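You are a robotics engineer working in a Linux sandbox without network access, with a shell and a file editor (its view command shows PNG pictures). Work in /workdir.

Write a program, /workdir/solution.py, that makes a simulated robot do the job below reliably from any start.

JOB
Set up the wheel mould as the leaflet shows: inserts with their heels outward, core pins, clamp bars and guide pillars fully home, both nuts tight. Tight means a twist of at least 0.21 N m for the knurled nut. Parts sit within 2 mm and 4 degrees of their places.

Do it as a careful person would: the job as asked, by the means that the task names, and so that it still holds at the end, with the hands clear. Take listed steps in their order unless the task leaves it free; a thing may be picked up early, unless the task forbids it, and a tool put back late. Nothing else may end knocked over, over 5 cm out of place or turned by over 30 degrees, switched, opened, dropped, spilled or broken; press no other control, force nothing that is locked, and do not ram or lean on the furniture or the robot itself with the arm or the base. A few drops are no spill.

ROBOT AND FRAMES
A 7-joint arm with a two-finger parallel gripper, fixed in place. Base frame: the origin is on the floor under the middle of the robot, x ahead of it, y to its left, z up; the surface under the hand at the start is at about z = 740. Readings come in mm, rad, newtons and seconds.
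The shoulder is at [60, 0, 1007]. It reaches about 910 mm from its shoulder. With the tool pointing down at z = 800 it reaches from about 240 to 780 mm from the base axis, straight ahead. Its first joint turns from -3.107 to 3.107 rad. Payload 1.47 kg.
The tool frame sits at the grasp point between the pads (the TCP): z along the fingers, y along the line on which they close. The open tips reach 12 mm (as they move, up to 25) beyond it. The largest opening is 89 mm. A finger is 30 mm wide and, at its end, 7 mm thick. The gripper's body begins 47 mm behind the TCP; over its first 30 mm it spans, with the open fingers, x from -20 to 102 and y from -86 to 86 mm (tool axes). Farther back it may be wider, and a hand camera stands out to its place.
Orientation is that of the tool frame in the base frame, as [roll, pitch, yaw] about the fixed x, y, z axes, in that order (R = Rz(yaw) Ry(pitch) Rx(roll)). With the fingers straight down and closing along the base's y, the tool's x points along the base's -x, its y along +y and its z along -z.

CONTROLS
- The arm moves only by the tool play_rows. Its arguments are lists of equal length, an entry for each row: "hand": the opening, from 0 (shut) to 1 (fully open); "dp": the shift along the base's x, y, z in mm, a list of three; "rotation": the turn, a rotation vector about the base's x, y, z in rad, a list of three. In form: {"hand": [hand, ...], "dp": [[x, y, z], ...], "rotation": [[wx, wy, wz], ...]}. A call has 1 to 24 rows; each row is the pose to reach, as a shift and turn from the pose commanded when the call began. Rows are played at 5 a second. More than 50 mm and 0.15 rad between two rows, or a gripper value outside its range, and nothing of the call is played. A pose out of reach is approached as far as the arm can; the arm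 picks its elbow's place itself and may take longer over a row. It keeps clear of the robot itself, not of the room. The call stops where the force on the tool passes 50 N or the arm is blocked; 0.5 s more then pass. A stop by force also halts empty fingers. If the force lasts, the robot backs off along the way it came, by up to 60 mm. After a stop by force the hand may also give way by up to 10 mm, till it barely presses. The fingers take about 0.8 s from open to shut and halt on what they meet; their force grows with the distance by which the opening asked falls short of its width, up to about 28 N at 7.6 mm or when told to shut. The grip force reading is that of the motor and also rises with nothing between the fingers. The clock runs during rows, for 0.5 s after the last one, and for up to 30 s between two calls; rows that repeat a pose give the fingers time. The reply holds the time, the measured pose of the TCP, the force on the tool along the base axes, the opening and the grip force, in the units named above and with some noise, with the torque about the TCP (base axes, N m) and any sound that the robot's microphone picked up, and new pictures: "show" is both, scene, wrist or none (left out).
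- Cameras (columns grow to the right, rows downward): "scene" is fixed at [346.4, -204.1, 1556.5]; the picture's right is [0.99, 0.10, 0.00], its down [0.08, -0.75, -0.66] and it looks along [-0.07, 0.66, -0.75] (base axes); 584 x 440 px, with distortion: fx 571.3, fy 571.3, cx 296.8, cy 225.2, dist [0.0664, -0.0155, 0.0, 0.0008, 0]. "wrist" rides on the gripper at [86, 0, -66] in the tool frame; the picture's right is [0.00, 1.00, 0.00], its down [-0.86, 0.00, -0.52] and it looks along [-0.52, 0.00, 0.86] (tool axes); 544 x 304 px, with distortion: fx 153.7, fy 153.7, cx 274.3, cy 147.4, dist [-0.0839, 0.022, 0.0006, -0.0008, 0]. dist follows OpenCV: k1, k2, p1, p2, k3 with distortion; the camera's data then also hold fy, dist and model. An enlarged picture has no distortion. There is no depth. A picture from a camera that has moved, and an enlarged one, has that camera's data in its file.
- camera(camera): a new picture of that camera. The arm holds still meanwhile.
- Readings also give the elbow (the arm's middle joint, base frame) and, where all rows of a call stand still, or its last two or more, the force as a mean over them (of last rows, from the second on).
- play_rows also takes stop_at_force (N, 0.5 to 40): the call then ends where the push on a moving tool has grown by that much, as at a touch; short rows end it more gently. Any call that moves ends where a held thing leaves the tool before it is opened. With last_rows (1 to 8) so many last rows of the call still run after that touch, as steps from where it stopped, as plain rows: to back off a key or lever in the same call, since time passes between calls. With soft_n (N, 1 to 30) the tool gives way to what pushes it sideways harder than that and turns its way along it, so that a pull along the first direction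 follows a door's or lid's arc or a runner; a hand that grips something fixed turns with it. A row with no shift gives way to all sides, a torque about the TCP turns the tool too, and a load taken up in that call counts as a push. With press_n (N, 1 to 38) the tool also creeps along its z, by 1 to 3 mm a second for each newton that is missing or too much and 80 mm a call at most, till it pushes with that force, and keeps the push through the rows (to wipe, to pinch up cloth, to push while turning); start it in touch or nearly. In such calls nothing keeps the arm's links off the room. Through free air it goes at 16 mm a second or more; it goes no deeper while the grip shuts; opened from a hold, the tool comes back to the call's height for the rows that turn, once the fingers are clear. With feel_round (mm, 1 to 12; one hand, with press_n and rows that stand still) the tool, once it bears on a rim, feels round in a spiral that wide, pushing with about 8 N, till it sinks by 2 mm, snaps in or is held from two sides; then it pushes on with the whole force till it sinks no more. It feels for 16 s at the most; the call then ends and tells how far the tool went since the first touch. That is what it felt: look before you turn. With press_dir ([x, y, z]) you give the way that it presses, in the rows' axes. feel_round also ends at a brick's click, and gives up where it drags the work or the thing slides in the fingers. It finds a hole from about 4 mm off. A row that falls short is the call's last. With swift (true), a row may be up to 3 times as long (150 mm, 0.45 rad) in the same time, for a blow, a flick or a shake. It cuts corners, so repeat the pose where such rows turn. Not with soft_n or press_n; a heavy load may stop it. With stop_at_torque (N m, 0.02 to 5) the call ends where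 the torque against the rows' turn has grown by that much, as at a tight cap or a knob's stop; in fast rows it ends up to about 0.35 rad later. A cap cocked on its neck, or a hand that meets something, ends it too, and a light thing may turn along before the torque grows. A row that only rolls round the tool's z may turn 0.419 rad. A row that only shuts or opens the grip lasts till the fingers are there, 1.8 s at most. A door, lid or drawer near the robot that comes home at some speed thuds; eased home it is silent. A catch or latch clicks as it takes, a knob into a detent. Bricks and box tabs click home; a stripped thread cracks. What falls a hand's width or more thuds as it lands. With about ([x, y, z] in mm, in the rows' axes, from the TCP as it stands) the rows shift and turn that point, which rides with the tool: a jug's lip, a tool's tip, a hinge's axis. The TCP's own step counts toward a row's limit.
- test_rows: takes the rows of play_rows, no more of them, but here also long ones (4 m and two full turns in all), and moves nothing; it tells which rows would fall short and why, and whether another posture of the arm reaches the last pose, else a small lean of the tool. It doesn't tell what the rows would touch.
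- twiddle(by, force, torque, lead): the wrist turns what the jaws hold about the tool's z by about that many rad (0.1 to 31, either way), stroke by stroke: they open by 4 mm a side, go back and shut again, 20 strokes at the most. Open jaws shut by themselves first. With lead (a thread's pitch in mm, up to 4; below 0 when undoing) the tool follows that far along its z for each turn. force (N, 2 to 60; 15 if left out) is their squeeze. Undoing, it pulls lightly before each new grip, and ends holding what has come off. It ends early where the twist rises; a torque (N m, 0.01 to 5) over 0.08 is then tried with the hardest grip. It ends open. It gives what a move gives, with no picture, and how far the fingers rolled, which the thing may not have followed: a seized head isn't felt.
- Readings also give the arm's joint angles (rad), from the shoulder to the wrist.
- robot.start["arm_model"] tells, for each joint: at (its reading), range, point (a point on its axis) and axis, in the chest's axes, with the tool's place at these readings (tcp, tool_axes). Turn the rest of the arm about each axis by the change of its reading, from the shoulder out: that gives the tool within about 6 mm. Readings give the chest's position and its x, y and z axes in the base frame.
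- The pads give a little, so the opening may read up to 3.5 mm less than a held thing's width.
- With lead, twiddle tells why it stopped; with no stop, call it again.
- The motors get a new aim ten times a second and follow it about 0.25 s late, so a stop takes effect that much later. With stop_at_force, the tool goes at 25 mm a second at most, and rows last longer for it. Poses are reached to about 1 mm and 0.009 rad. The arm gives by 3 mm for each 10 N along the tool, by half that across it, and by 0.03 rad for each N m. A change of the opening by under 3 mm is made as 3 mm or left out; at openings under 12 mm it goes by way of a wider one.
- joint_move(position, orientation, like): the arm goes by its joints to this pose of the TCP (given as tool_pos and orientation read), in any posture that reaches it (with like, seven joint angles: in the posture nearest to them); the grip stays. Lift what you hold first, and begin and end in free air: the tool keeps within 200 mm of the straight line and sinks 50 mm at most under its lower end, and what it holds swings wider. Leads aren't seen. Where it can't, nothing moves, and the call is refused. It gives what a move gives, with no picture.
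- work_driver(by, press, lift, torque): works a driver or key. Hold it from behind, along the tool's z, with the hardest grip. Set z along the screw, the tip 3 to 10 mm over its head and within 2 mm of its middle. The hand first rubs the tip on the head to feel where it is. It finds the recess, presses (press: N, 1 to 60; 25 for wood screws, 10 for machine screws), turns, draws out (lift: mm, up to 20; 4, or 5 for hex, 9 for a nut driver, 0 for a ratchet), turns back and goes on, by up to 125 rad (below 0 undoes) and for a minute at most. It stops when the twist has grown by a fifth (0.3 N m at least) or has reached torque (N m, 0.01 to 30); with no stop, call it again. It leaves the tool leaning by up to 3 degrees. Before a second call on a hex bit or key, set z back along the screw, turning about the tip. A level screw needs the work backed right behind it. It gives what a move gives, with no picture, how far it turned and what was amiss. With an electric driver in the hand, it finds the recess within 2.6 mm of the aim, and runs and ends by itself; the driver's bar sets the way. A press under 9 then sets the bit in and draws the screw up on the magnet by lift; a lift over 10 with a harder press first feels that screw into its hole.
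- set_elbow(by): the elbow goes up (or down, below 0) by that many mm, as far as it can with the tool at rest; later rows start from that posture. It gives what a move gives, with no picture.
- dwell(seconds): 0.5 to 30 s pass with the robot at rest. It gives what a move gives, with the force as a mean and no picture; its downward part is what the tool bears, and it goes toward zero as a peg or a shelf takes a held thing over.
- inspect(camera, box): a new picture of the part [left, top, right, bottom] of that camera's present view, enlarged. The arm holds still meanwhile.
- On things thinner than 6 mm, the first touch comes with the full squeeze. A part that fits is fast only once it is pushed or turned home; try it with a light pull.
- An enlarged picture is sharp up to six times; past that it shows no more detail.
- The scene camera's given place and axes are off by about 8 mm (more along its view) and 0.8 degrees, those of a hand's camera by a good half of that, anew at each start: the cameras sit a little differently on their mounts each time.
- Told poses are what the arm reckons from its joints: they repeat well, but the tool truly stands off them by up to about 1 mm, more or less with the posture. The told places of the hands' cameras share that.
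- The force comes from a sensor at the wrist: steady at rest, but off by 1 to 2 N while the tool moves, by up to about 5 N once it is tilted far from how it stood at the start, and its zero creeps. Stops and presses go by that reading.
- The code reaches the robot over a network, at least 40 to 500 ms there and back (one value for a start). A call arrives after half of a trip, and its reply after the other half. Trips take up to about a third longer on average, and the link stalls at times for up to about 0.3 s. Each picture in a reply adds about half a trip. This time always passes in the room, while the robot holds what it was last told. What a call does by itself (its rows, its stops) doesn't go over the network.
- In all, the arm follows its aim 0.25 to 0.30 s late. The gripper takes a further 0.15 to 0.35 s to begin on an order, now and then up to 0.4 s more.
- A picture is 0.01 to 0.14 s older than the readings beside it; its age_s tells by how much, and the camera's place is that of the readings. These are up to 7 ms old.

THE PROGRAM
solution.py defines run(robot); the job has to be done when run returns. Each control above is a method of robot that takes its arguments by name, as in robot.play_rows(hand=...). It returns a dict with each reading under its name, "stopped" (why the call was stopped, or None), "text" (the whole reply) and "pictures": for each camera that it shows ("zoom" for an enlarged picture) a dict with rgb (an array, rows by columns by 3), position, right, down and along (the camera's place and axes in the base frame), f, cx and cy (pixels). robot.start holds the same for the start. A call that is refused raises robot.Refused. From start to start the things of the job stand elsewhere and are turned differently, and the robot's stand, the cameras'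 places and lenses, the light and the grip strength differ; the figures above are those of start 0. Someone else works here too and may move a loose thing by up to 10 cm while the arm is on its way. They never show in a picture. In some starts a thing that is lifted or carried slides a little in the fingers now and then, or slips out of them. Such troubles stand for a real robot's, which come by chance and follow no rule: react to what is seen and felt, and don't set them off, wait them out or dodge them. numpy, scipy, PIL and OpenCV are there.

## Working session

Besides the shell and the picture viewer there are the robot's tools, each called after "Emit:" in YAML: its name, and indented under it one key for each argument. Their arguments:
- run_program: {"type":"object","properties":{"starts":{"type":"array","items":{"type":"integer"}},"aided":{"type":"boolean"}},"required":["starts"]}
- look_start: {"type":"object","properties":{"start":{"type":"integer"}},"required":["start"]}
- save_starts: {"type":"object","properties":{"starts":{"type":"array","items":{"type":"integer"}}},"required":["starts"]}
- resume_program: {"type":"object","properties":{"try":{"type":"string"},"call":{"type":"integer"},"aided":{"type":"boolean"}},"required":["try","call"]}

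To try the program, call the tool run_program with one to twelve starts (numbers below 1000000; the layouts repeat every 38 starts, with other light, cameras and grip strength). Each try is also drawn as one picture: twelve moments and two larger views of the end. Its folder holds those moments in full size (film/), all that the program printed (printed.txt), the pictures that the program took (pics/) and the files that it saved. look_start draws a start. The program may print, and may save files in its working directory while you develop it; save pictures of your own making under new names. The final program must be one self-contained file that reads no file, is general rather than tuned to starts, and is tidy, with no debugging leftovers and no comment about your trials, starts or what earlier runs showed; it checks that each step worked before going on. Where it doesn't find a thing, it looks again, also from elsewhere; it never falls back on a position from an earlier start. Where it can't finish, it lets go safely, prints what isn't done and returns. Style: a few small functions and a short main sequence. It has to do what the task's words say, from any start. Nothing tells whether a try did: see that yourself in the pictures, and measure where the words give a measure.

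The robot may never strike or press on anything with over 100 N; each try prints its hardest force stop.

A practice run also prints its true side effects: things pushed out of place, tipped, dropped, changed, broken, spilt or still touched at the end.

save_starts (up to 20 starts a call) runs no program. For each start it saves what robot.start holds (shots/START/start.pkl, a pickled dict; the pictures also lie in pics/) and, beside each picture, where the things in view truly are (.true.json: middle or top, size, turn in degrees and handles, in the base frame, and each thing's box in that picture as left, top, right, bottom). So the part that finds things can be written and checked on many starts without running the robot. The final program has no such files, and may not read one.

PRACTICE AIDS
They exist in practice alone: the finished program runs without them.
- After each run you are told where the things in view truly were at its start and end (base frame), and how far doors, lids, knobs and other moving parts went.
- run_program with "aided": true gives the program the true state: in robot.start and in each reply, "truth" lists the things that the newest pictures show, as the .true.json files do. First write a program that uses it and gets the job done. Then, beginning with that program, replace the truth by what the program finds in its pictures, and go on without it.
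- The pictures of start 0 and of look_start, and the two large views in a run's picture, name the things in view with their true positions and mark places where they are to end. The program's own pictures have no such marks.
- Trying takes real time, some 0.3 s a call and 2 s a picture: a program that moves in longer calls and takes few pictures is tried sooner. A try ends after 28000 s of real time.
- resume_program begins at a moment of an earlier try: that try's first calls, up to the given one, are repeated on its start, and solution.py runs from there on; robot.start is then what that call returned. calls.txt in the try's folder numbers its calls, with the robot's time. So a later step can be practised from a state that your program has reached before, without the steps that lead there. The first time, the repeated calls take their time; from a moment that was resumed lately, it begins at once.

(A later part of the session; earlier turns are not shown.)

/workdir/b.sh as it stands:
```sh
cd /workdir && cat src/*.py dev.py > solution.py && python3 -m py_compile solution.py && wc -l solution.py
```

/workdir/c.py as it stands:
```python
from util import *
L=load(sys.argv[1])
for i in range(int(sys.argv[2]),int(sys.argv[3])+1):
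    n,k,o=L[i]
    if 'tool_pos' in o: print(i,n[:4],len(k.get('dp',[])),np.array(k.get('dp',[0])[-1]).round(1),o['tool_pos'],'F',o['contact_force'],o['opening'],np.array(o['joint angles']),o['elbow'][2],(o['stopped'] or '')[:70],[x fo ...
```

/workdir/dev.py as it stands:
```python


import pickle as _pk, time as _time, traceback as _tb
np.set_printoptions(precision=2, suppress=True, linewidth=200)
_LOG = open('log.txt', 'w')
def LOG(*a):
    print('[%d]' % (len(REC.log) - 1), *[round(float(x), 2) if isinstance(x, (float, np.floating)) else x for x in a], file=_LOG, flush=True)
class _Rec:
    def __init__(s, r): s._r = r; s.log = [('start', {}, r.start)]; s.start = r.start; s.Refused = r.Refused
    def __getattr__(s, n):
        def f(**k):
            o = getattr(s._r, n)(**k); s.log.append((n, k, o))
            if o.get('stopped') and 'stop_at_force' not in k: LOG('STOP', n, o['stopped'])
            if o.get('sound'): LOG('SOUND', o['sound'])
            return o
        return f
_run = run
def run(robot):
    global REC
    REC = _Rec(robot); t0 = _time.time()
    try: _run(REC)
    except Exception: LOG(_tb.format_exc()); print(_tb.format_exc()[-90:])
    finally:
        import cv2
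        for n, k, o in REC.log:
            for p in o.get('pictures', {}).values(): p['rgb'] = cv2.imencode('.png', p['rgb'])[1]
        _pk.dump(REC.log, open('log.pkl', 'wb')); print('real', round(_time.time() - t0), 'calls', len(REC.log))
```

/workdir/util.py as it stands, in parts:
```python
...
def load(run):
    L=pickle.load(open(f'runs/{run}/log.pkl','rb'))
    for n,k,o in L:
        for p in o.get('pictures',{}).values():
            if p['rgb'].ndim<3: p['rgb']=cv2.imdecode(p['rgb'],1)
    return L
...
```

Emit:
run_program:
  starts: [3,5,11,14,17]

```text
start 3: the program ran to its end; ended at 775 s after 374 calls; force stops 0; side effects: none; picture: runs/026_start3/film.png
truly, at the start (base frame, mm): cavity insert middle [315.0, 377.0, 753.0], turned 75.0 degrees; core pin middle [427.0, -176.0, 755.0], turned 177.0 degrees; cavity insert middle [436.0, 224.0, 753.0], turned 39.0 degrees; core pin middle [599.0, 178.0, 755.0], turned 43.0 degrees; cavity insert middle [556.0, 299.0, 753.0], turned -13.0 degrees; core pin middle [361.0, -45.0, 755.0], turned -179.0 degrees; cavity insert middle [297.0, 231.0, 753.0], turned 34.0 degrees; core pin middle [607.0, -73.0, 755.0], turned -116.0 degrees; clamp bar middle [333.0, -124.0, 746.0], turned 72.0 degrees; guide pillar middle [263.0, 172.0, 775.0], turned -88.0 degrees; clamp bar middle [318.0, 100.0, 746.0], turned -118.0 degrees; guide pillar middle [411.0, 298.0, 775.0], turned -89.0 degrees; knurled nut middle [373.0, 16.0, 747.0], turned 145.0 degrees; knurled nut middle [418.0, -101.0, 747.0], turned 79.0 degrees; mould bolster middle [478.0, 70.0, 767.0], turned -90.0 degrees; core pin holder middle [510.0, -135.0, 750.0], turned -90.0 degrees
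truly, at the end (base frame, mm): cavity insert middle [443.0, 99.0, 767.0], turned 90.0 degrees; cavity insert middle [497.0, 41.0, 767.0], turned -90.0 degrees; core pin middle [599.0, 178.0, 755.0], turned 43.0 degrees; cavity insert middle [497.0, 99.0, 767.0], turned 90.0 degrees; core pin middle [361.0, -45.0, 755.0], turned -179.0 degrees; cavity insert middle [443.0, 41.0, 767.0], turned -90.0 degrees; core pin middle [607.0, -73.0, 755.0], turned -116.0 degrees; clamp bar middle [333.0, -124.0, 746.0], turned 72.0 degrees; guide pillar middle [263.0, 172.0, 775.0], turned -88.0 degrees; clamp bar middle [318.0, 100.0, 746.0], turned -118.0 degrees; guide pillar middle [411.0, 298.0, 775.0], turned -89.0 degrees; knurled nut middle [373.0, 16.0, 747.0], turned 145.0 degrees; knurled nut middle [418.0, -101.0, 747.0], turned 79.0 degrees; mould bolster middle [478.0, 70.0, 767.0], turned -90.0 degrees; core pin holder middle [510.0, -135.0, 750.0], turned -90.0 degrees; mould leaflet middle [760.0, 16.0, 873.0], turned -96.0 degrees
The wheel mould is set up.
real 829 calls 374

start 5: the program ran to its end; ended at 998 s after 446 calls; force stops 0; side effects: none; picture: runs/026_start5/film.png
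truly, at the start (base frame, mm): cavity insert middle [268.0, 293.0, 753.0], turned 27.0 degrees; core pin middle [583.0, 205.0, 755.0], turned 35.0 degrees; cavity insert middle [235.0, 521.0, 753.0], turned 25.0 degrees; core pin middle [405.0, 239.0, 755.0], turned -146.0 degrees; cavity insert middle [202.0, 377.0, 753.0], turned -113.0 degrees; core pin middle [666.0, 303.0, 755.0], turned -138.0 degrees; cavity insert middle [110.0, 546.0, 753.0], turned 101.0 degrees; core pin middle [265.0, 180.0, 755.0], turned -65.0 degrees; clamp bar middle [219.0, 252.0, 746.0], turned -140.0 degrees; guide pillar middle [122.0, 322.0, 775.0], turned -58.0 degrees; clamp bar middle [493.0, 155.0, 746.0], turned -101.0 degrees; guide pillar middle [221.0, 431.0, 775.0], turned -41.0 degrees; knurled nut middle [374.0, 164.0, 747.0], turned 23.0 degrees; knurled nut middle [696.0, 340.0, 747.0], turned -127.0 degrees; mould bolster middle [359.0, 387.0, 767.0], turned -45.0 degrees; mould leaflet middle [490.0, 594.0, 873.0], turned -50.0 degrees
truly, at the end (base frame, mm): cavity insert middle [352.0, 422.0, 767.0], turned 135.0 degrees; core pin middle [583.0, 205.0, 755.0], turned 35.0 degrees; cavity insert middle [393.0, 380.0, 767.0], turned -45.0 degrees; core pin middle [405.0, 239.0, 755.0], turned -146.0 degrees; cavity insert middle [355.0, 342.0, 767.0], turned -45.0 degrees; core pin middle [666.0, 303.0, 755.0], turned -138.0 degrees; cavity insert middle [314.0, 383.0, 767.0], turned 135.0 degrees; core pin middle [265.0, 180.0, 755.0], turned -65.0 degrees; clamp bar middle [219.0, 252.0, 746.0], turned -140.0 degrees; guide pillar middle [122.0, 322.0, 775.0], turned -58.0 degrees; clamp bar middle [493.0, 155.0, 746.0], turned -101.0 degrees; guide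 pillar middle [221.0, 431.0, 775.0], turned -41.0 degrees; knurled nut middle [374.0, 164.0, 747.0], turned 23.0 degrees; knurled nut middle [696.0, 340.0, 747.0], turned -127.0 degrees; mould bolster middle [359.0, 387.0, 767.0], turned -45.0 degrees; core pin holder middle [527.0, 265.0, 750.0], turned -45.0 degrees
The wheel mould is set up.
real 935 calls 447

start 11: the program ran to its end; ended at 668 s after 358 calls; force stops 0; side effects: none; picture: runs/026_start11/film.png
truly, at the start (base frame, mm): cavity insert middle [406.0, 180.0, 753.0], turned -127.0 degrees; core pin middle [481.0, -124.0, 755.0], turned 135.0 degrees; cavity insert middle [555.0, 461.0, 753.0], turned -26.0 degrees; core pin middle [623.0, 144.0, 755.0], turned -79.0 degrees; cavity insert middle [449.0, 393.0, 753.0], turned 87.0 degrees; core pin middle [627.0, 65.0, 755.0], turned -105.0 degrees; cavity insert middle [342.0, 414.0, 753.0], turned 114.0 degrees; core pin middle [539.0, 34.0, 755.0], turned 84.0 degrees; clamp bar middle [353.0, 321.0, 746.0], turned 176.0 degrees; guide pillar middle [478.0, 307.0, 775.0], turned -65.0 degrees; clamp bar middle [340.0, 52.0, 746.0], turned -163.0 degrees; guide pillar middle [457.0, 465.0, 775.0], turned -115.0 degrees; knurled nut middle [487.0, -79.0, 747.0], turned 98.0 degrees; knurled nut middle [424.0, 61.0, 747.0], turned -34.0 degrees; mould bolster middle [528.0, 170.0, 767.0], turned -90.0 degrees; shipping label middle [575.0, 655.0, 815.0], turned -90.0 degrees
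truly, at the end (base frame, mm): cavity insert middle [493.0, 141.0, 767.0], turned -90.0 degrees; core pin middle [481.0, -124.0, 755.0], turned 135.0 degrees; cavity insert middle [547.0, 141.0, 767.0], turned -90.0 degrees; core pin middle [623.0, 144.0, 755.0], turned -79.0 degrees; cavity insert middle [493.0, 199.0, 767.0], turned 90.0 degrees; core pin middle [627.0, 65.0, 755.0], turned -105.0 degrees; cavity insert middle [547.0, 199.0, 767.0], turned 90.0 degrees; core pin middle [539.0, 34.0, 755.0], turned 84.0 degrees; clamp bar middle [353.0, 321.0, 746.0], turned 176.0 degrees; guide pillar middle [478.0, 307.0, 775.0], turned -65.0 degrees; clamp bar middle [340.0, 52.0, 746.0], turned -163.0 degrees; guide pillar middle [457.0, 465.0, 775.0], turned -115.0 degrees; knurled nut middle [487.0, -79.0, 747.0], turned 98.0 degrees; knurled nut middle [424.0, 61.0, 747.0], turned -34.0 degrees; mould bolster middle [528.0, 170.0, 767.0], turned -90.0 degrees; core pin holder middle [560.0, -35.0, 750.0], turned -90.0 degrees
The wheel mould is set up.
real 750 calls 358

start 14: the program ran to its end; ended at 2187 s after 852 calls; force stops 0; side effects: md rack was pushed out of place; picture: runs/026_start14/film.png
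truly, at the start (base frame, mm): cavity insert middle [151.0, 645.0, 753.0], turned -90.0 degrees; core pin middle [349.0, 348.0, 755.0], turned -52.0 degrees; cavity insert middle [88.0, 592.0, 753.0], turned -168.0 degrees; core pin middle [628.0, 434.0, 755.0], turned 179.0 degrees; cavity insert middle [303.0, 681.0, 753.0], turned -140.0 degrees; core pin middle [176.0, 491.0, 755.0], turned 55.0 degrees; cavity insert middle [525.0, 569.0, 753.0], turned -31.0 degrees; core pin middle [310.0, 327.0, 755.0], turned 78.0 degrees; clamp bar middle [249.0, 659.0, 746.0], turned -131.0 degrees; guide pillar middle [218.0, 549.0, 775.0], turned -68.0 degrees; clamp bar middle [430.0, 269.0, 746.0], turned 50.0 degrees; guide pillar middle [177.0, 572.0, 775.0], turned -47.0 degrees; knurled nut middle [280.0, 447.0, 747.0], turned 132.0 degrees; knurled nut middle [511.0, 279.0, 747.0], turned -144.0 degrees
truly, at the end (base frame, mm): cavity insert middle [349.0, 489.0, 767.0], turned 135.0 degrees; core pin middle [349.0, 348.0, 755.0], turned -52.0 degrees; cavity insert middle [545.0, 391.0, 757.0], turned 17.0 degrees; core pin middle [665.0, 455.0, 755.0], turned 58.0 degrees; cavity insert middle [390.0, 448.0, 767.0], turned -45.0 degrees; core pin middle [176.0, 491.0, 755.0], turned 55.0 degrees; cavity insert middle [429.0, 487.0, 767.0], turned -45.0 degrees; core pin middle [310.0, 327.0, 755.0], turned 78.0 degrees; clamp bar middle [249.0, 659.0, 746.0], turned -131.0 degrees; guide pillar middle [218.0, 549.0, 775.0], turned -68.0 degrees; clamp bar middle [430.0, 269.0, 746.0], turned 50.0 degrees; guide pillar middle [177.0, 572.0, 775.0], turned -47.0 degrees; knurled nut middle [280.0, 447.0, 747.0], turned 132.0 degrees; knurled nut middle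 [511.0, 279.0, 747.0], turned -144.0 degrees; mould bolster middle [394.0, 493.0, 767.0], turned -45.0 degrees; mould leaflet middle [639.0, 658.0, 873.0], turned -43.0 degrees
Stopped, as no way was found to fit the insert. Not fitted: 1 x insert, 4 x core pin, 2 x clamp bar, 2 x knurled nut, 2 x guide pillar
real 2110 calls 851

start 17: the program ran to its end; ended at 390 s after 229 calls; force stops 0; side effects: none; picture: runs/026_start17/film.png
truly, at the start (base frame, mm): cavity insert middle [19.0, 628.0, 753.0], turned -61.0 degrees; core pin middle [291.0, 722.0, 755.0], turned 61.0 degrees; cavity insert middle [206.0, 707.0, 753.0], turned 67.0 degrees; core pin middle [375.0, 397.0, 755.0], turned -35.0 degrees; cavity insert middle [97.0, 491.0, 753.0], turned -27.0 degrees; core pin middle [321.0, 435.0, 755.0], turned -121.0 degrees; cavity insert middle [160.0, 798.0, 753.0], turned 63.0 degrees; core pin middle [406.0, 382.0, 755.0], turned -126.0 degrees; clamp bar middle [159.0, 581.0, 746.0], turned 134.0 degrees; guide pillar middle [190.0, 553.0, 775.0], turned -29.0 degrees; clamp bar middle [268.0, 380.0, 746.0], turned 157.0 degrees; guide pillar middle [55.0, 703.0, 775.0], turned -34.0 degrees; knurled nut middle [535.0, 377.0, 747.0], turned -55.0 degrees; knurled nut middle [482.0, 342.0, 747.0], turned -89.0 degrees; mould bolster middle [323.0, 564.0, 767.0], turned -45.0 degrees; core pin holder middle [491.0, 442.0, 750.0], turned -45.0 degrees
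truly, at the end (base frame, mm): cavity insert middle [319.0, 519.0, 767.0], turned -46.0 degrees; core pin middle [291.0, 722.0, 755.0], turned 61.0 degrees; cavity insert middle [278.0, 560.0, 767.0], turned 135.0 degrees; core pin middle [375.0, 397.0, 755.0], turned -35.0 degrees; cavity insert middle [358.0, 557.0, 767.0], turned -45.0 degrees; core pin middle [321.0, 435.0, 755.0], turned -121.0 degrees; cavity insert middle [317.0, 598.0, 767.0], turned 135.0 degrees; core pin middle [406.0, 382.0, 755.0], turned -126.0 degrees; clamp bar middle [159.0, 581.0, 746.0], turned 134.0 degrees; guide pillar middle [190.0, 553.0, 775.0], turned -29.0 degrees; clamp bar middle [268.0, 380.0, 746.0], turned 157.0 degrees; guide pillar middle [55.0, 703.0, 775.0], turned -34.0 degrees; knurled nut middle [535.0, 377.0, 747.0], turned -55.0 degrees; knurled nut middle [482.0, 342.0, 747.0], turned -89.0 degrees; mould bolster middle [323.0, 564.0, 767.0], turned -45.0 degrees; core pin holder middle [491.0, 442.0, 750.0], turned -45.0 degrees
The wheel mould is set up.
real 480 calls 230
```

```bash
cd /workdir && for s in 3 5 11 17; do echo == $s; grep -E "DROP|TROUBLE|GRASP tum|STOP|Error|AGAIN" runs/026_start$s/log.txt | grep -v deliberate| cut -c1-130; done; echo; echo == 14;  grep -E "DROP|TROUBLE|GRASP|STOP|SOUND|set |aside|Error|AGAIN|survey" runs/026_start14/log.txt | cut -c1-130 | head -90
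```

```text
== 3
[51] DROP 1
[108] STOP play_rows stopped in row 4: it sank and bears again, or is held from two sides; the commanded pose is now the measured 
[150] TROUBLE the insert is not where it was 42.8
[201] GRASP tumbled insert 12.2 False [312.41 271.97] -1.69 0.61 5.05
[231] DROP 2
[288] DROP 3
[367] STOP play_rows stopped in row 4: it sank and bears again, or is held from two sides; the commanded pose is now the measured 
== 5
[50] DROP 1
[104] STOP play_rows stopped in row 4: it sank and bears again, or is held from two sides; the commanded pose is now the measured 
[118] TROUBLE the insert is not where it was 42.8
[197] GRASP tumbled insert 7.99 False [130.64 400.78] 0.03 0.0 21.75
[223] GRASP tumbled insert 17.29 False [323.88 235.29] 1.41 0.96 10.97
[252] DROP 3
[288] GRASP tumbled insert 9.31 False [193.07 687.46] -1.39 0.0 17.76
[310] GRASP tumbled insert 16.77 False [142.91 452.18] -2.47 0.96 48.03
[337] DROP 3
[374] GRASP tumbled insert 17.56 False [173.2 689.4] 0.89 0.96 30.98
[395] GRASP tumbled insert 17.28 False [143.99 511.87] -1.45 0.96 78.76
[440] STOP play_rows stopped in row 4: it sank and bears again, or is held from two sides; the commanded pose is now the measured 
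== 11
[49] DROP 1
[88] DROP 2
[143] DROP 3
[265] GRASP tumbled insert 7.56 False [417.63 203.88] 0.31 0.0 9.71
[291] GRASP tumbled insert 17.42 False [429.97 -19.66] 1.15 0.96 23.58
[312] GRASP tumbled insert 17.05 False [399.23 131.19] -1.9 0.61 13.38
== 17
[49] DROP 1

== 14
[39] survey 15 ['pin0.84', 'ert0.84', 'ert0.83', 'bar0.72']
[43] GRASP insert 17.93 True [152.26 646.3 ] 0.15 0.0 23.34
[50] DROP 1
[56] TROUBLE deliberate drop 0.0
[78] survey 15 ['bar0.85', 'ert0.85', 'pin0.83', 'ert0.82']
[82] GRASP insert 17.35 True [ 91.92 590.85] -1.31 0.0 19.16
[89] DROP 2
[100] TROUBLE deliberate drop 0.0
[111] TROUBLE row 1 steps farther than a row can; nothing moved 88.9
[135] survey 15 ['pin0.83', 'bar0.82', 'ert0.74', 'bar0.70']
[139] GRASP insert 8.74 False [306.79 681.25] -0.52 0.2 27.19
[146] aside [-254.84 -112.51] -1.46 0.2
[152] set True -0.08
[159] GRASP insert 17.27 True [129.63 587.12] -1.45 0.0 16.84
[187] GRASP insert 7.31 False [456.97 366.73] 1.39 0.0 11.58
[194] aside [155.45 -56.89] -1.22 0.0
[201] set True 0.56
[208] GRASP insert 17.82 True [459.41 336.1 ] 0.36 0.0 19.65
[236] GRASP insert 6.93 False [523.01 568.24] 0.13 0.2 14.51
[243] aside [155.29 -57.32] -1.23 0.2
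[249] set True 0.41
[256] GRASP insert 17.83 True [460.02 336.3 ] 0.35 0.0 19.5
[285] GRASP tumbled insert 3.87 False [309.1  375.27] -1.06 0.65 9.66
[292] aside [  14.16 -127.28] -1.56 0.65
[297] set True -0.0
[304] GRASP tumbled insert 9.97 False [308.8 384.9] 0.05 0.0 14.12
[311] aside [  14.16 -127.28] -2.06 0.0
[316] set True 0.1
[323] TROUBLE the tumbled insert is not where it was 42.9
[343] survey 12 ['pin0.86', 'ert0.83', 'bar0.83', 'pin0.80']
[347] GRASP tumbled insert 9.44 False [310.08 384.54] 1.12 0.0 22.57
[354] aside [  14.16 -127.28] -2.05 0.0
[360] set True 0.4
[368] GRASP tumbled insert 14.53 False [310.4  383.87] 1.08 0.61 7.07
[375] aside [-254.54 -113.17] -1.48 0.96
[381] set True -3.19
[388] GRASP tumbled insert 9.28 False [127.89 584.55] -1.45 0.0 11.35
[395] aside [-254.54 -113.17] 1.68 0.0
[402] set True 0.1
[412] GRASP tumbled insert 17.26 False [129.53 585.46] -1.49 0.96 32.64
[419] aside [  14.16 -127.28] 1.08 0.61
[425] set True -1.0
[432] GRASP insert 17.45 True [309.26 385.31] 1.1 0.0 29.05
[439] DROP 3
[447] TROUBLE deliberate drop 0.0
[468] survey 12 ['nut0.84', 'bar0.82', 'pin0.78', 'ert0.67']
[471] TROUBLE the tumbled insert is not where it was 43.2
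[490] survey 11 ['der0.89', 'bar0.88', 'pin0.79', 'bar0.69']
[494] TROUBLE no insert is to be seen 42.9
[513] survey 11 ['nut0.89', 'pin0.88', 'bar0.82', 'pin0.75']
[517] TROUBLE no insert is to be seen 42.4
[517] AGAIN no insert is to be seen
[517] TROUBLE no insert is to be seen 42.4
[537] survey 12 ['lar0.84', 'pin0.84', 'nut0.82', 'ert0.64']
[540] TROUBLE the tumbled insert is not where it was 42.9
[559] survey 11 ['der0.89', 'bar0.88', 'pin0.74', 'bar0.70']
[563] TROUBLE no insert is to be seen 42.4
[590] survey 11 ['nut0.89', 'pin0.87', 'bar0.81', 'pin0.81']
[594] TROUBLE no insert is to be seen 43.2
[614] survey 11 ['lar0.86', 'bar0.84', 'lar0.82', 'pin0.76']
[618] TROUBLE no insert is to be seen 42.1
[639] survey 11 ['pin0.86', 'bar0.86', 'pin0.81', 'bar0.72']
[643] TROUBLE no insert is to be seen 42.4
[669] survey 11 ['nut0.89', 'pin0.84', 'bar0.84', 'pin0.83']
[673] TROUBLE no insert is to be seen 42.9
[693] survey 11 ['lar0.84', 'bar0.84', 'lar0.82', 'pin0.77']
[697] TROUBLE no insert is to be seen 42.4
[718] survey 11 ['pin0.89', 'der0.88', 'pin0.79', 'bar0.69']
[722] TROUBLE no insert is to be seen 42.4
[749] survey 11 ['nut0.88', 'pin0.85', 'bar0.85', 'pin0.82']
[754] TROUBLE no insert is to be seen 42.9
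[774] survey 12 ['lar0.84', 'bar0.81', 'pin0.75', 'ert0.65']
[777] TROUBLE the tumbled insert is not where it was 43.7
[796] survey 11 ['pin0.88', 'bar0.86', 'pin0.76', 'bar0.69']
[800] TROUBLE no insert is to be seen 42.9
[821] survey 11 ['nut0.91', 'pin0.89', 'bar0.84', 'pin0.75']
[825] TROUBLE no insert is to be seen 42.4
[845] survey 11 ['bar0.87', 'lar0.87', 'nut0.86', 'pin0.73']
```

View /workdir/runs/026_start14/film.png

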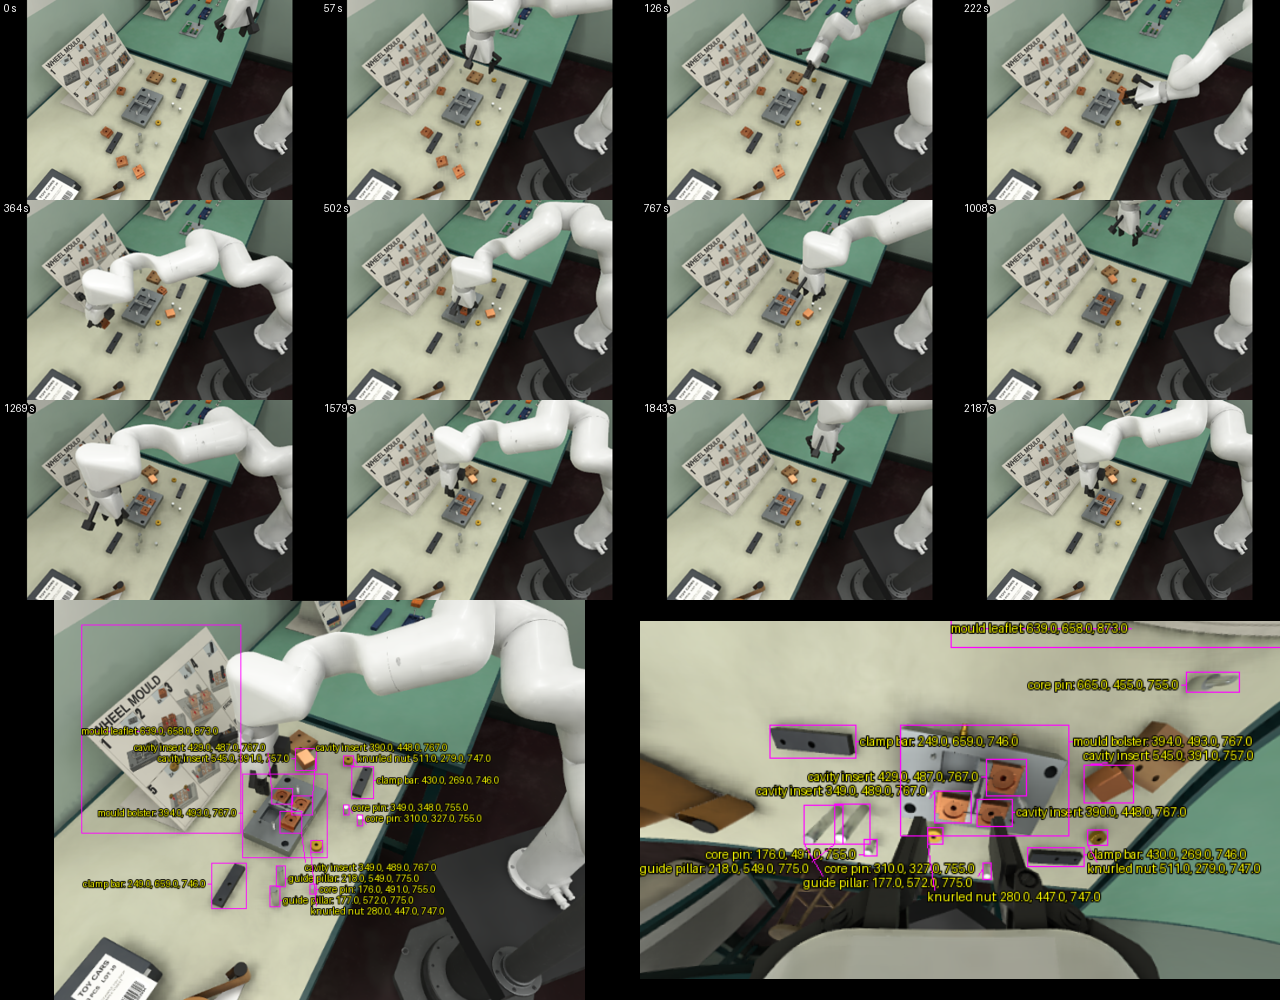

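```bash
cd /workdir && python3 c.py 026_start14 88 116 | cut -c1-200; python3 c.py 026_start14 438 448 | cut -c1-200; grep -A3 -i holder shots/14/pics/000_scene.true.json | head -c 300;  python3 -c "
import json
print([(x['name'],x['centre']) for x in json.load(open('shots/14/pics/000_scene.true.json'))['things'] if 'hold' in x['name']])"
```

```text
88 play 10 [  0.1   0.2 -21.8] [91.6, 590.7, 780.1] F [0.0, 0.0, -0.1] 42.9 [ 1.47  0.64  0.06  1.71 -0.05  0.79  1.35] 1211.0  []
89 play 2 [0. 0. 0.] [91.6, 590.8, 780.3] F [0.0, 0.0, 0.2] 35.9 [ 1.47  0.64  0.06  1.71 -0.05  0.79  1.35] 1211.0  []
90 play 6 [  0.   0. 104.] [91.6, 590.9, 883.9] F [-0.3, 0.1, -2.9] 35.9 [ 1.46  0.48  0.07  1.63 -0.04  1.02  1.34] 1242.1  []
91 play 19 [ 217.5 -204.5    0. ] [309.0, 386.4, 883.8] F [-1.5, -0.2, -3.4] 35.9 [ 1.72 -0.15 -0.74  2.62 -3.05  0.41  2.96] 1301.8  []
92 set_ 0 0 [309.0, 386.4, 883.7] F [-1.3, -0.1, -3.4] 35.9 [ 1.71 -0.15 -0.74  2.62 -3.05  0.41  2.96] 1301.8  ['out of reach, approached as far as the arm can']
93 play 4 [  0.    0.  106.1] [309.2, 386.9, 989.9] F [-1.3, 0.1, -3.6] 35.9 [ 1.52 -0.41 -0.62  2.53 -2.57  0.12  2.33] 1293.0  []
94 play 12 [-32.4 -50.4   0. ] [276.5, 336.3, 990.2] F [-0.2, 0.2, -2.8] 35.9 [-1.23 -0.56  1.81  1.69 -2.58 -1.34  2.62] 1248.9  []
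95 play 10 [32.6 50.1 -0.2] [308.6, 385.3, 988.9] F [-1.3, -0.2, -3.3] 35.9 [ 0.05 -0.39  0.7   2.84 -0.69 -0.6   0.68] 1292.9  []
96 play 6 [   0.5    1.1 -105. ] [310.2, 387.1, 884.9] F [-1.2, -0.1, -3.3] 35.9 [ 0.02  0.44  1.06  2.86  0.24 -1.05 -0.45] 1260.9  []
97 play 4 [ -1.1  -0.7 -34.9] [309.3, 386.6, 849.8] F [-1.3, 0.0, -3.4] 35.9 [ 0.15  0.64  0.91  2.81  0.22 -1.2  -0.53] 1223.0  []
98 play 2 [0. 0. 0.] [309.2, 386.5, 849.8] F [-1.3, -0.3, -0.8] 69.7 [ 0.15  0.63  0.92  2.82  0.23 -1.19 -0.53] 1225.0  []
99 play 4 [ 0.  0. 50.] [308.9, 386.8, 899.9] F [-1.4, -0.2, -0.8] 69.7 [-0.07  0.34  1.16  2.88  0.27 -0.97 -0.38] 1277.0  []
100 play 2 [0. 0. 0.] [308.8, 386.8, 899.8] F [-1.3, 0.0, -0.5] 0.0 [-0.07  0.34  1.16  2.88  0.27 -0.97 -0.39] 1277.0  []
101 play 2 [0. 0. 0.] [308.8, 386.8, 899.8] F [-1.5, -0.3, -0.8] 0.0 [-0.07  0.34  1.16  2.88  0.27 -0.97 -0.39] 1277.0  []
102 play 2 [0. 0. 0.] [308.8, 386.9, 899.8] F [-1.5, -0.1, -0.8] 42.4 [-0.07  0.34  1.16  2.88  0.27 -0.97 -0.39] 1277.0  []
103 play 3 [0.  0.  0.2] [308.8, 386.8, 899.8] F [-1.4, -0.1, -0.6] 42.4 [-0.07  0.34  1.16  2.88  0.27 -0.97 -0.39] 1277.0  []
104 play 2 [0. 0. 0.] [308.8, 386.8, 899.8] F [-1.3, -0.1, -0.8] 88.9 [-0.07  0.34  1.16  2.88  0.27 -0.97 -0.39] 1277.0  []
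105 set_ 0 0 [308.9, 386.7, 899.8] F [-1.6, -0.3, -0.8] 88.9 [ 0.04  0.27  1.03  2.88  0.21 -0.96 -0.29] 1282.2  ['out of reach, approached as far as the arm can']
106 play 3 [ 0.   0.  90.1] [308.9, 386.2, 990.2] F [-1.8, -0.2, -0.9] 88.9 [ 0.15 -0.37  0.64  2.86 -0.58 -0.58  0.58] 1294.9  []
107 play 12 [-32.4 -50.2  -0.1] [276.0, 335.9, 990.3] F [-0.1, -0.2, 0.0] 88.9 [ 1.93 -0.38 -0.82  2.23 -0.3   1.2   0.26] 1292.0  []
108 join 0 0 [276.2, 336.5, 989.4] F [-0.1, -0.2, 0.0] 88.9 [ 0.98 -0.24  0.02  2.23  0.01  1.16  0.  ] 1303.9  []
109 play 10 [32.6 50.3  0.6] [308.9, 385.7, 991.3] F [-1.4, 0.0, -0.6] 88.9 [ 1.   -0.3   0.01  2.9   0.02 -0.51 -0.01] 1302.9  []
110 play 5 [ -0.1   1.1 -91.4] [308.9, 388.0, 898.7] F [-1.2, -0.1, -1.0] 88.9 [ 0.99  0.15  0.02  2.88  0.03 -0.95 -0.01] 1288.1  []
111 play 24 [-97.7 233.2  74.1] [245.9, 536.7, 946.7] F [-0.9, -0.1, -0.5] 88.9 [ 1.35  1.14  0.4   0.41  2.37 -1.62 -1.57] 1085.1  ['out of reach, approached as far as the arm can']
112 play 3 [0. 0. 0.] [245.9, 536.7, 946.8] F [-1.0, -0.2, -0.4] 88.9 [ 1.35  1.14  0.4   0.42  2.37 -1.62 -1.57] 1086.2  []
113 play 2 [0. 0. 0.] [245.9, 536.7, 946.9] F [-1.0, -0.3, -0.4] 88.9 [ 1.35  1.14  0.4   0.42  2.37 -1.62 -1.57] 1086.2  []
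114 play 2 [ 0.   0.  43.2] [245.1, 535.7, 958.3] F [-1.1, -0.2, -0.2] 88.9 [ 1.32  1.09  0.45  0.49  2.33 -1.61 -1.54] 1101.1  ['out of reach, approached as far as the arm can']
115 play 7 [ -54.2 -157.7   31.7] [191.1, 378.5, 990.1] F [-0.9, -0.1, -0.6] 88.9 [ 1.15  0.25  0.44  1.78  2.59 -1.23 -1.26] 1278.9  []
116 join 0 0 [191.0, 377.5, 990.0] F [-1.0, -0.1, -0.6] 88.9 [ 1.16 -0.29  0.26  2.32 -0.38  1.1   1.67] 1301.9  []
438 play 10 [  0.2  -0.1 -21.9] [309.3, 384.7, 779.8] F [-0.4, -0.2, 0.0] 42.9 [ 0.8   0.29  0.19  2.29 -0.1   0.57 -1.03] 1273.1  []
439 play 2 [0. 0. 0.] [309.3, 384.7, 779.9] F [-0.3, -0.1, 0.1] 35.9 [ 0.8   0.29  0.19  2.29 -0.1   0.57 -1.03] 1273.1  []
440 play 6 [  0.    0.  104.2] [309.3, 384.7, 884.0] F [-0.4, 0.0, -2.6] 35.9 [ 0.77  0.07  0.23  2.21 -0.02  0.86 -1.09] 1295.7  []
441 play 1 [0. 0. 0.] [309.3, 384.7, 884.0] F [-0.4, 0.0, -2.7] 35.9 [ 0.77  0.07  0.23  2.21 -0.02  0.86 -1.09] 1295.7  []
442 play 13 [149.5 -48.9   0. ] [459.5, 336.2, 883.6] F [-0.2, -0.2, -2.6] 35.9 [ 0.73  0.26 -0.03  1.96  0.01  0.92  0.  ] 1277.0  []
443 play 7 [-0.3 -0.1  0.2] [458.2, 335.5, 884.7] F [-1.1, -0.2, -3.1] 35.9 [ 0.72  0.07 -0.02  2.44  0.01  0.13 -0.01] 1295.9  []
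444 play 3 [  0.2   0.1 -24.3] [459.1, 335.4, 859.9] F [-1.0, -0.2, -3.0] 35.9 [ 0.72  0.13 -0.01  2.46  0.03  0.06 -0.03] 1291.0  []
445 play 2 [0. 0. 0.] [458.8, 335.6, 859.9] F [-1.2, -0.3, -0.2] 69.7 [ 0.73  0.13 -0.03  2.46  0.    0.06  0.01] 1291.0  []
446 play 4 [ 0.  0. 50.] [458.3, 336.0, 909.8] F [-1.1, -0.4, -0.3] 69.7 [ 0.73  0.01 -0.03  2.42 -0.01  0.21  0.02] 1299.9  []
447 play 2 [0. 0. 0.] [458.4, 336.0, 910.0] F [-1.1, -0.2, -0.3] 0.0 [ 0.73  0.01 -0.03  2.42 -0.01  0.21  0.02] 1299.9  []
448 play 2 [0. 0. 0.] [458.4, 336.0, 910.0] F [-0.9, 0.0, -0.5] 0.0 [ 0.73  0.01 -0.03  2.42 -0.01  0.21  0.02] 1299.9  []
[]
```

```bash
cd /workdir && sh b.sh
```

```text
1401 solution.py
```

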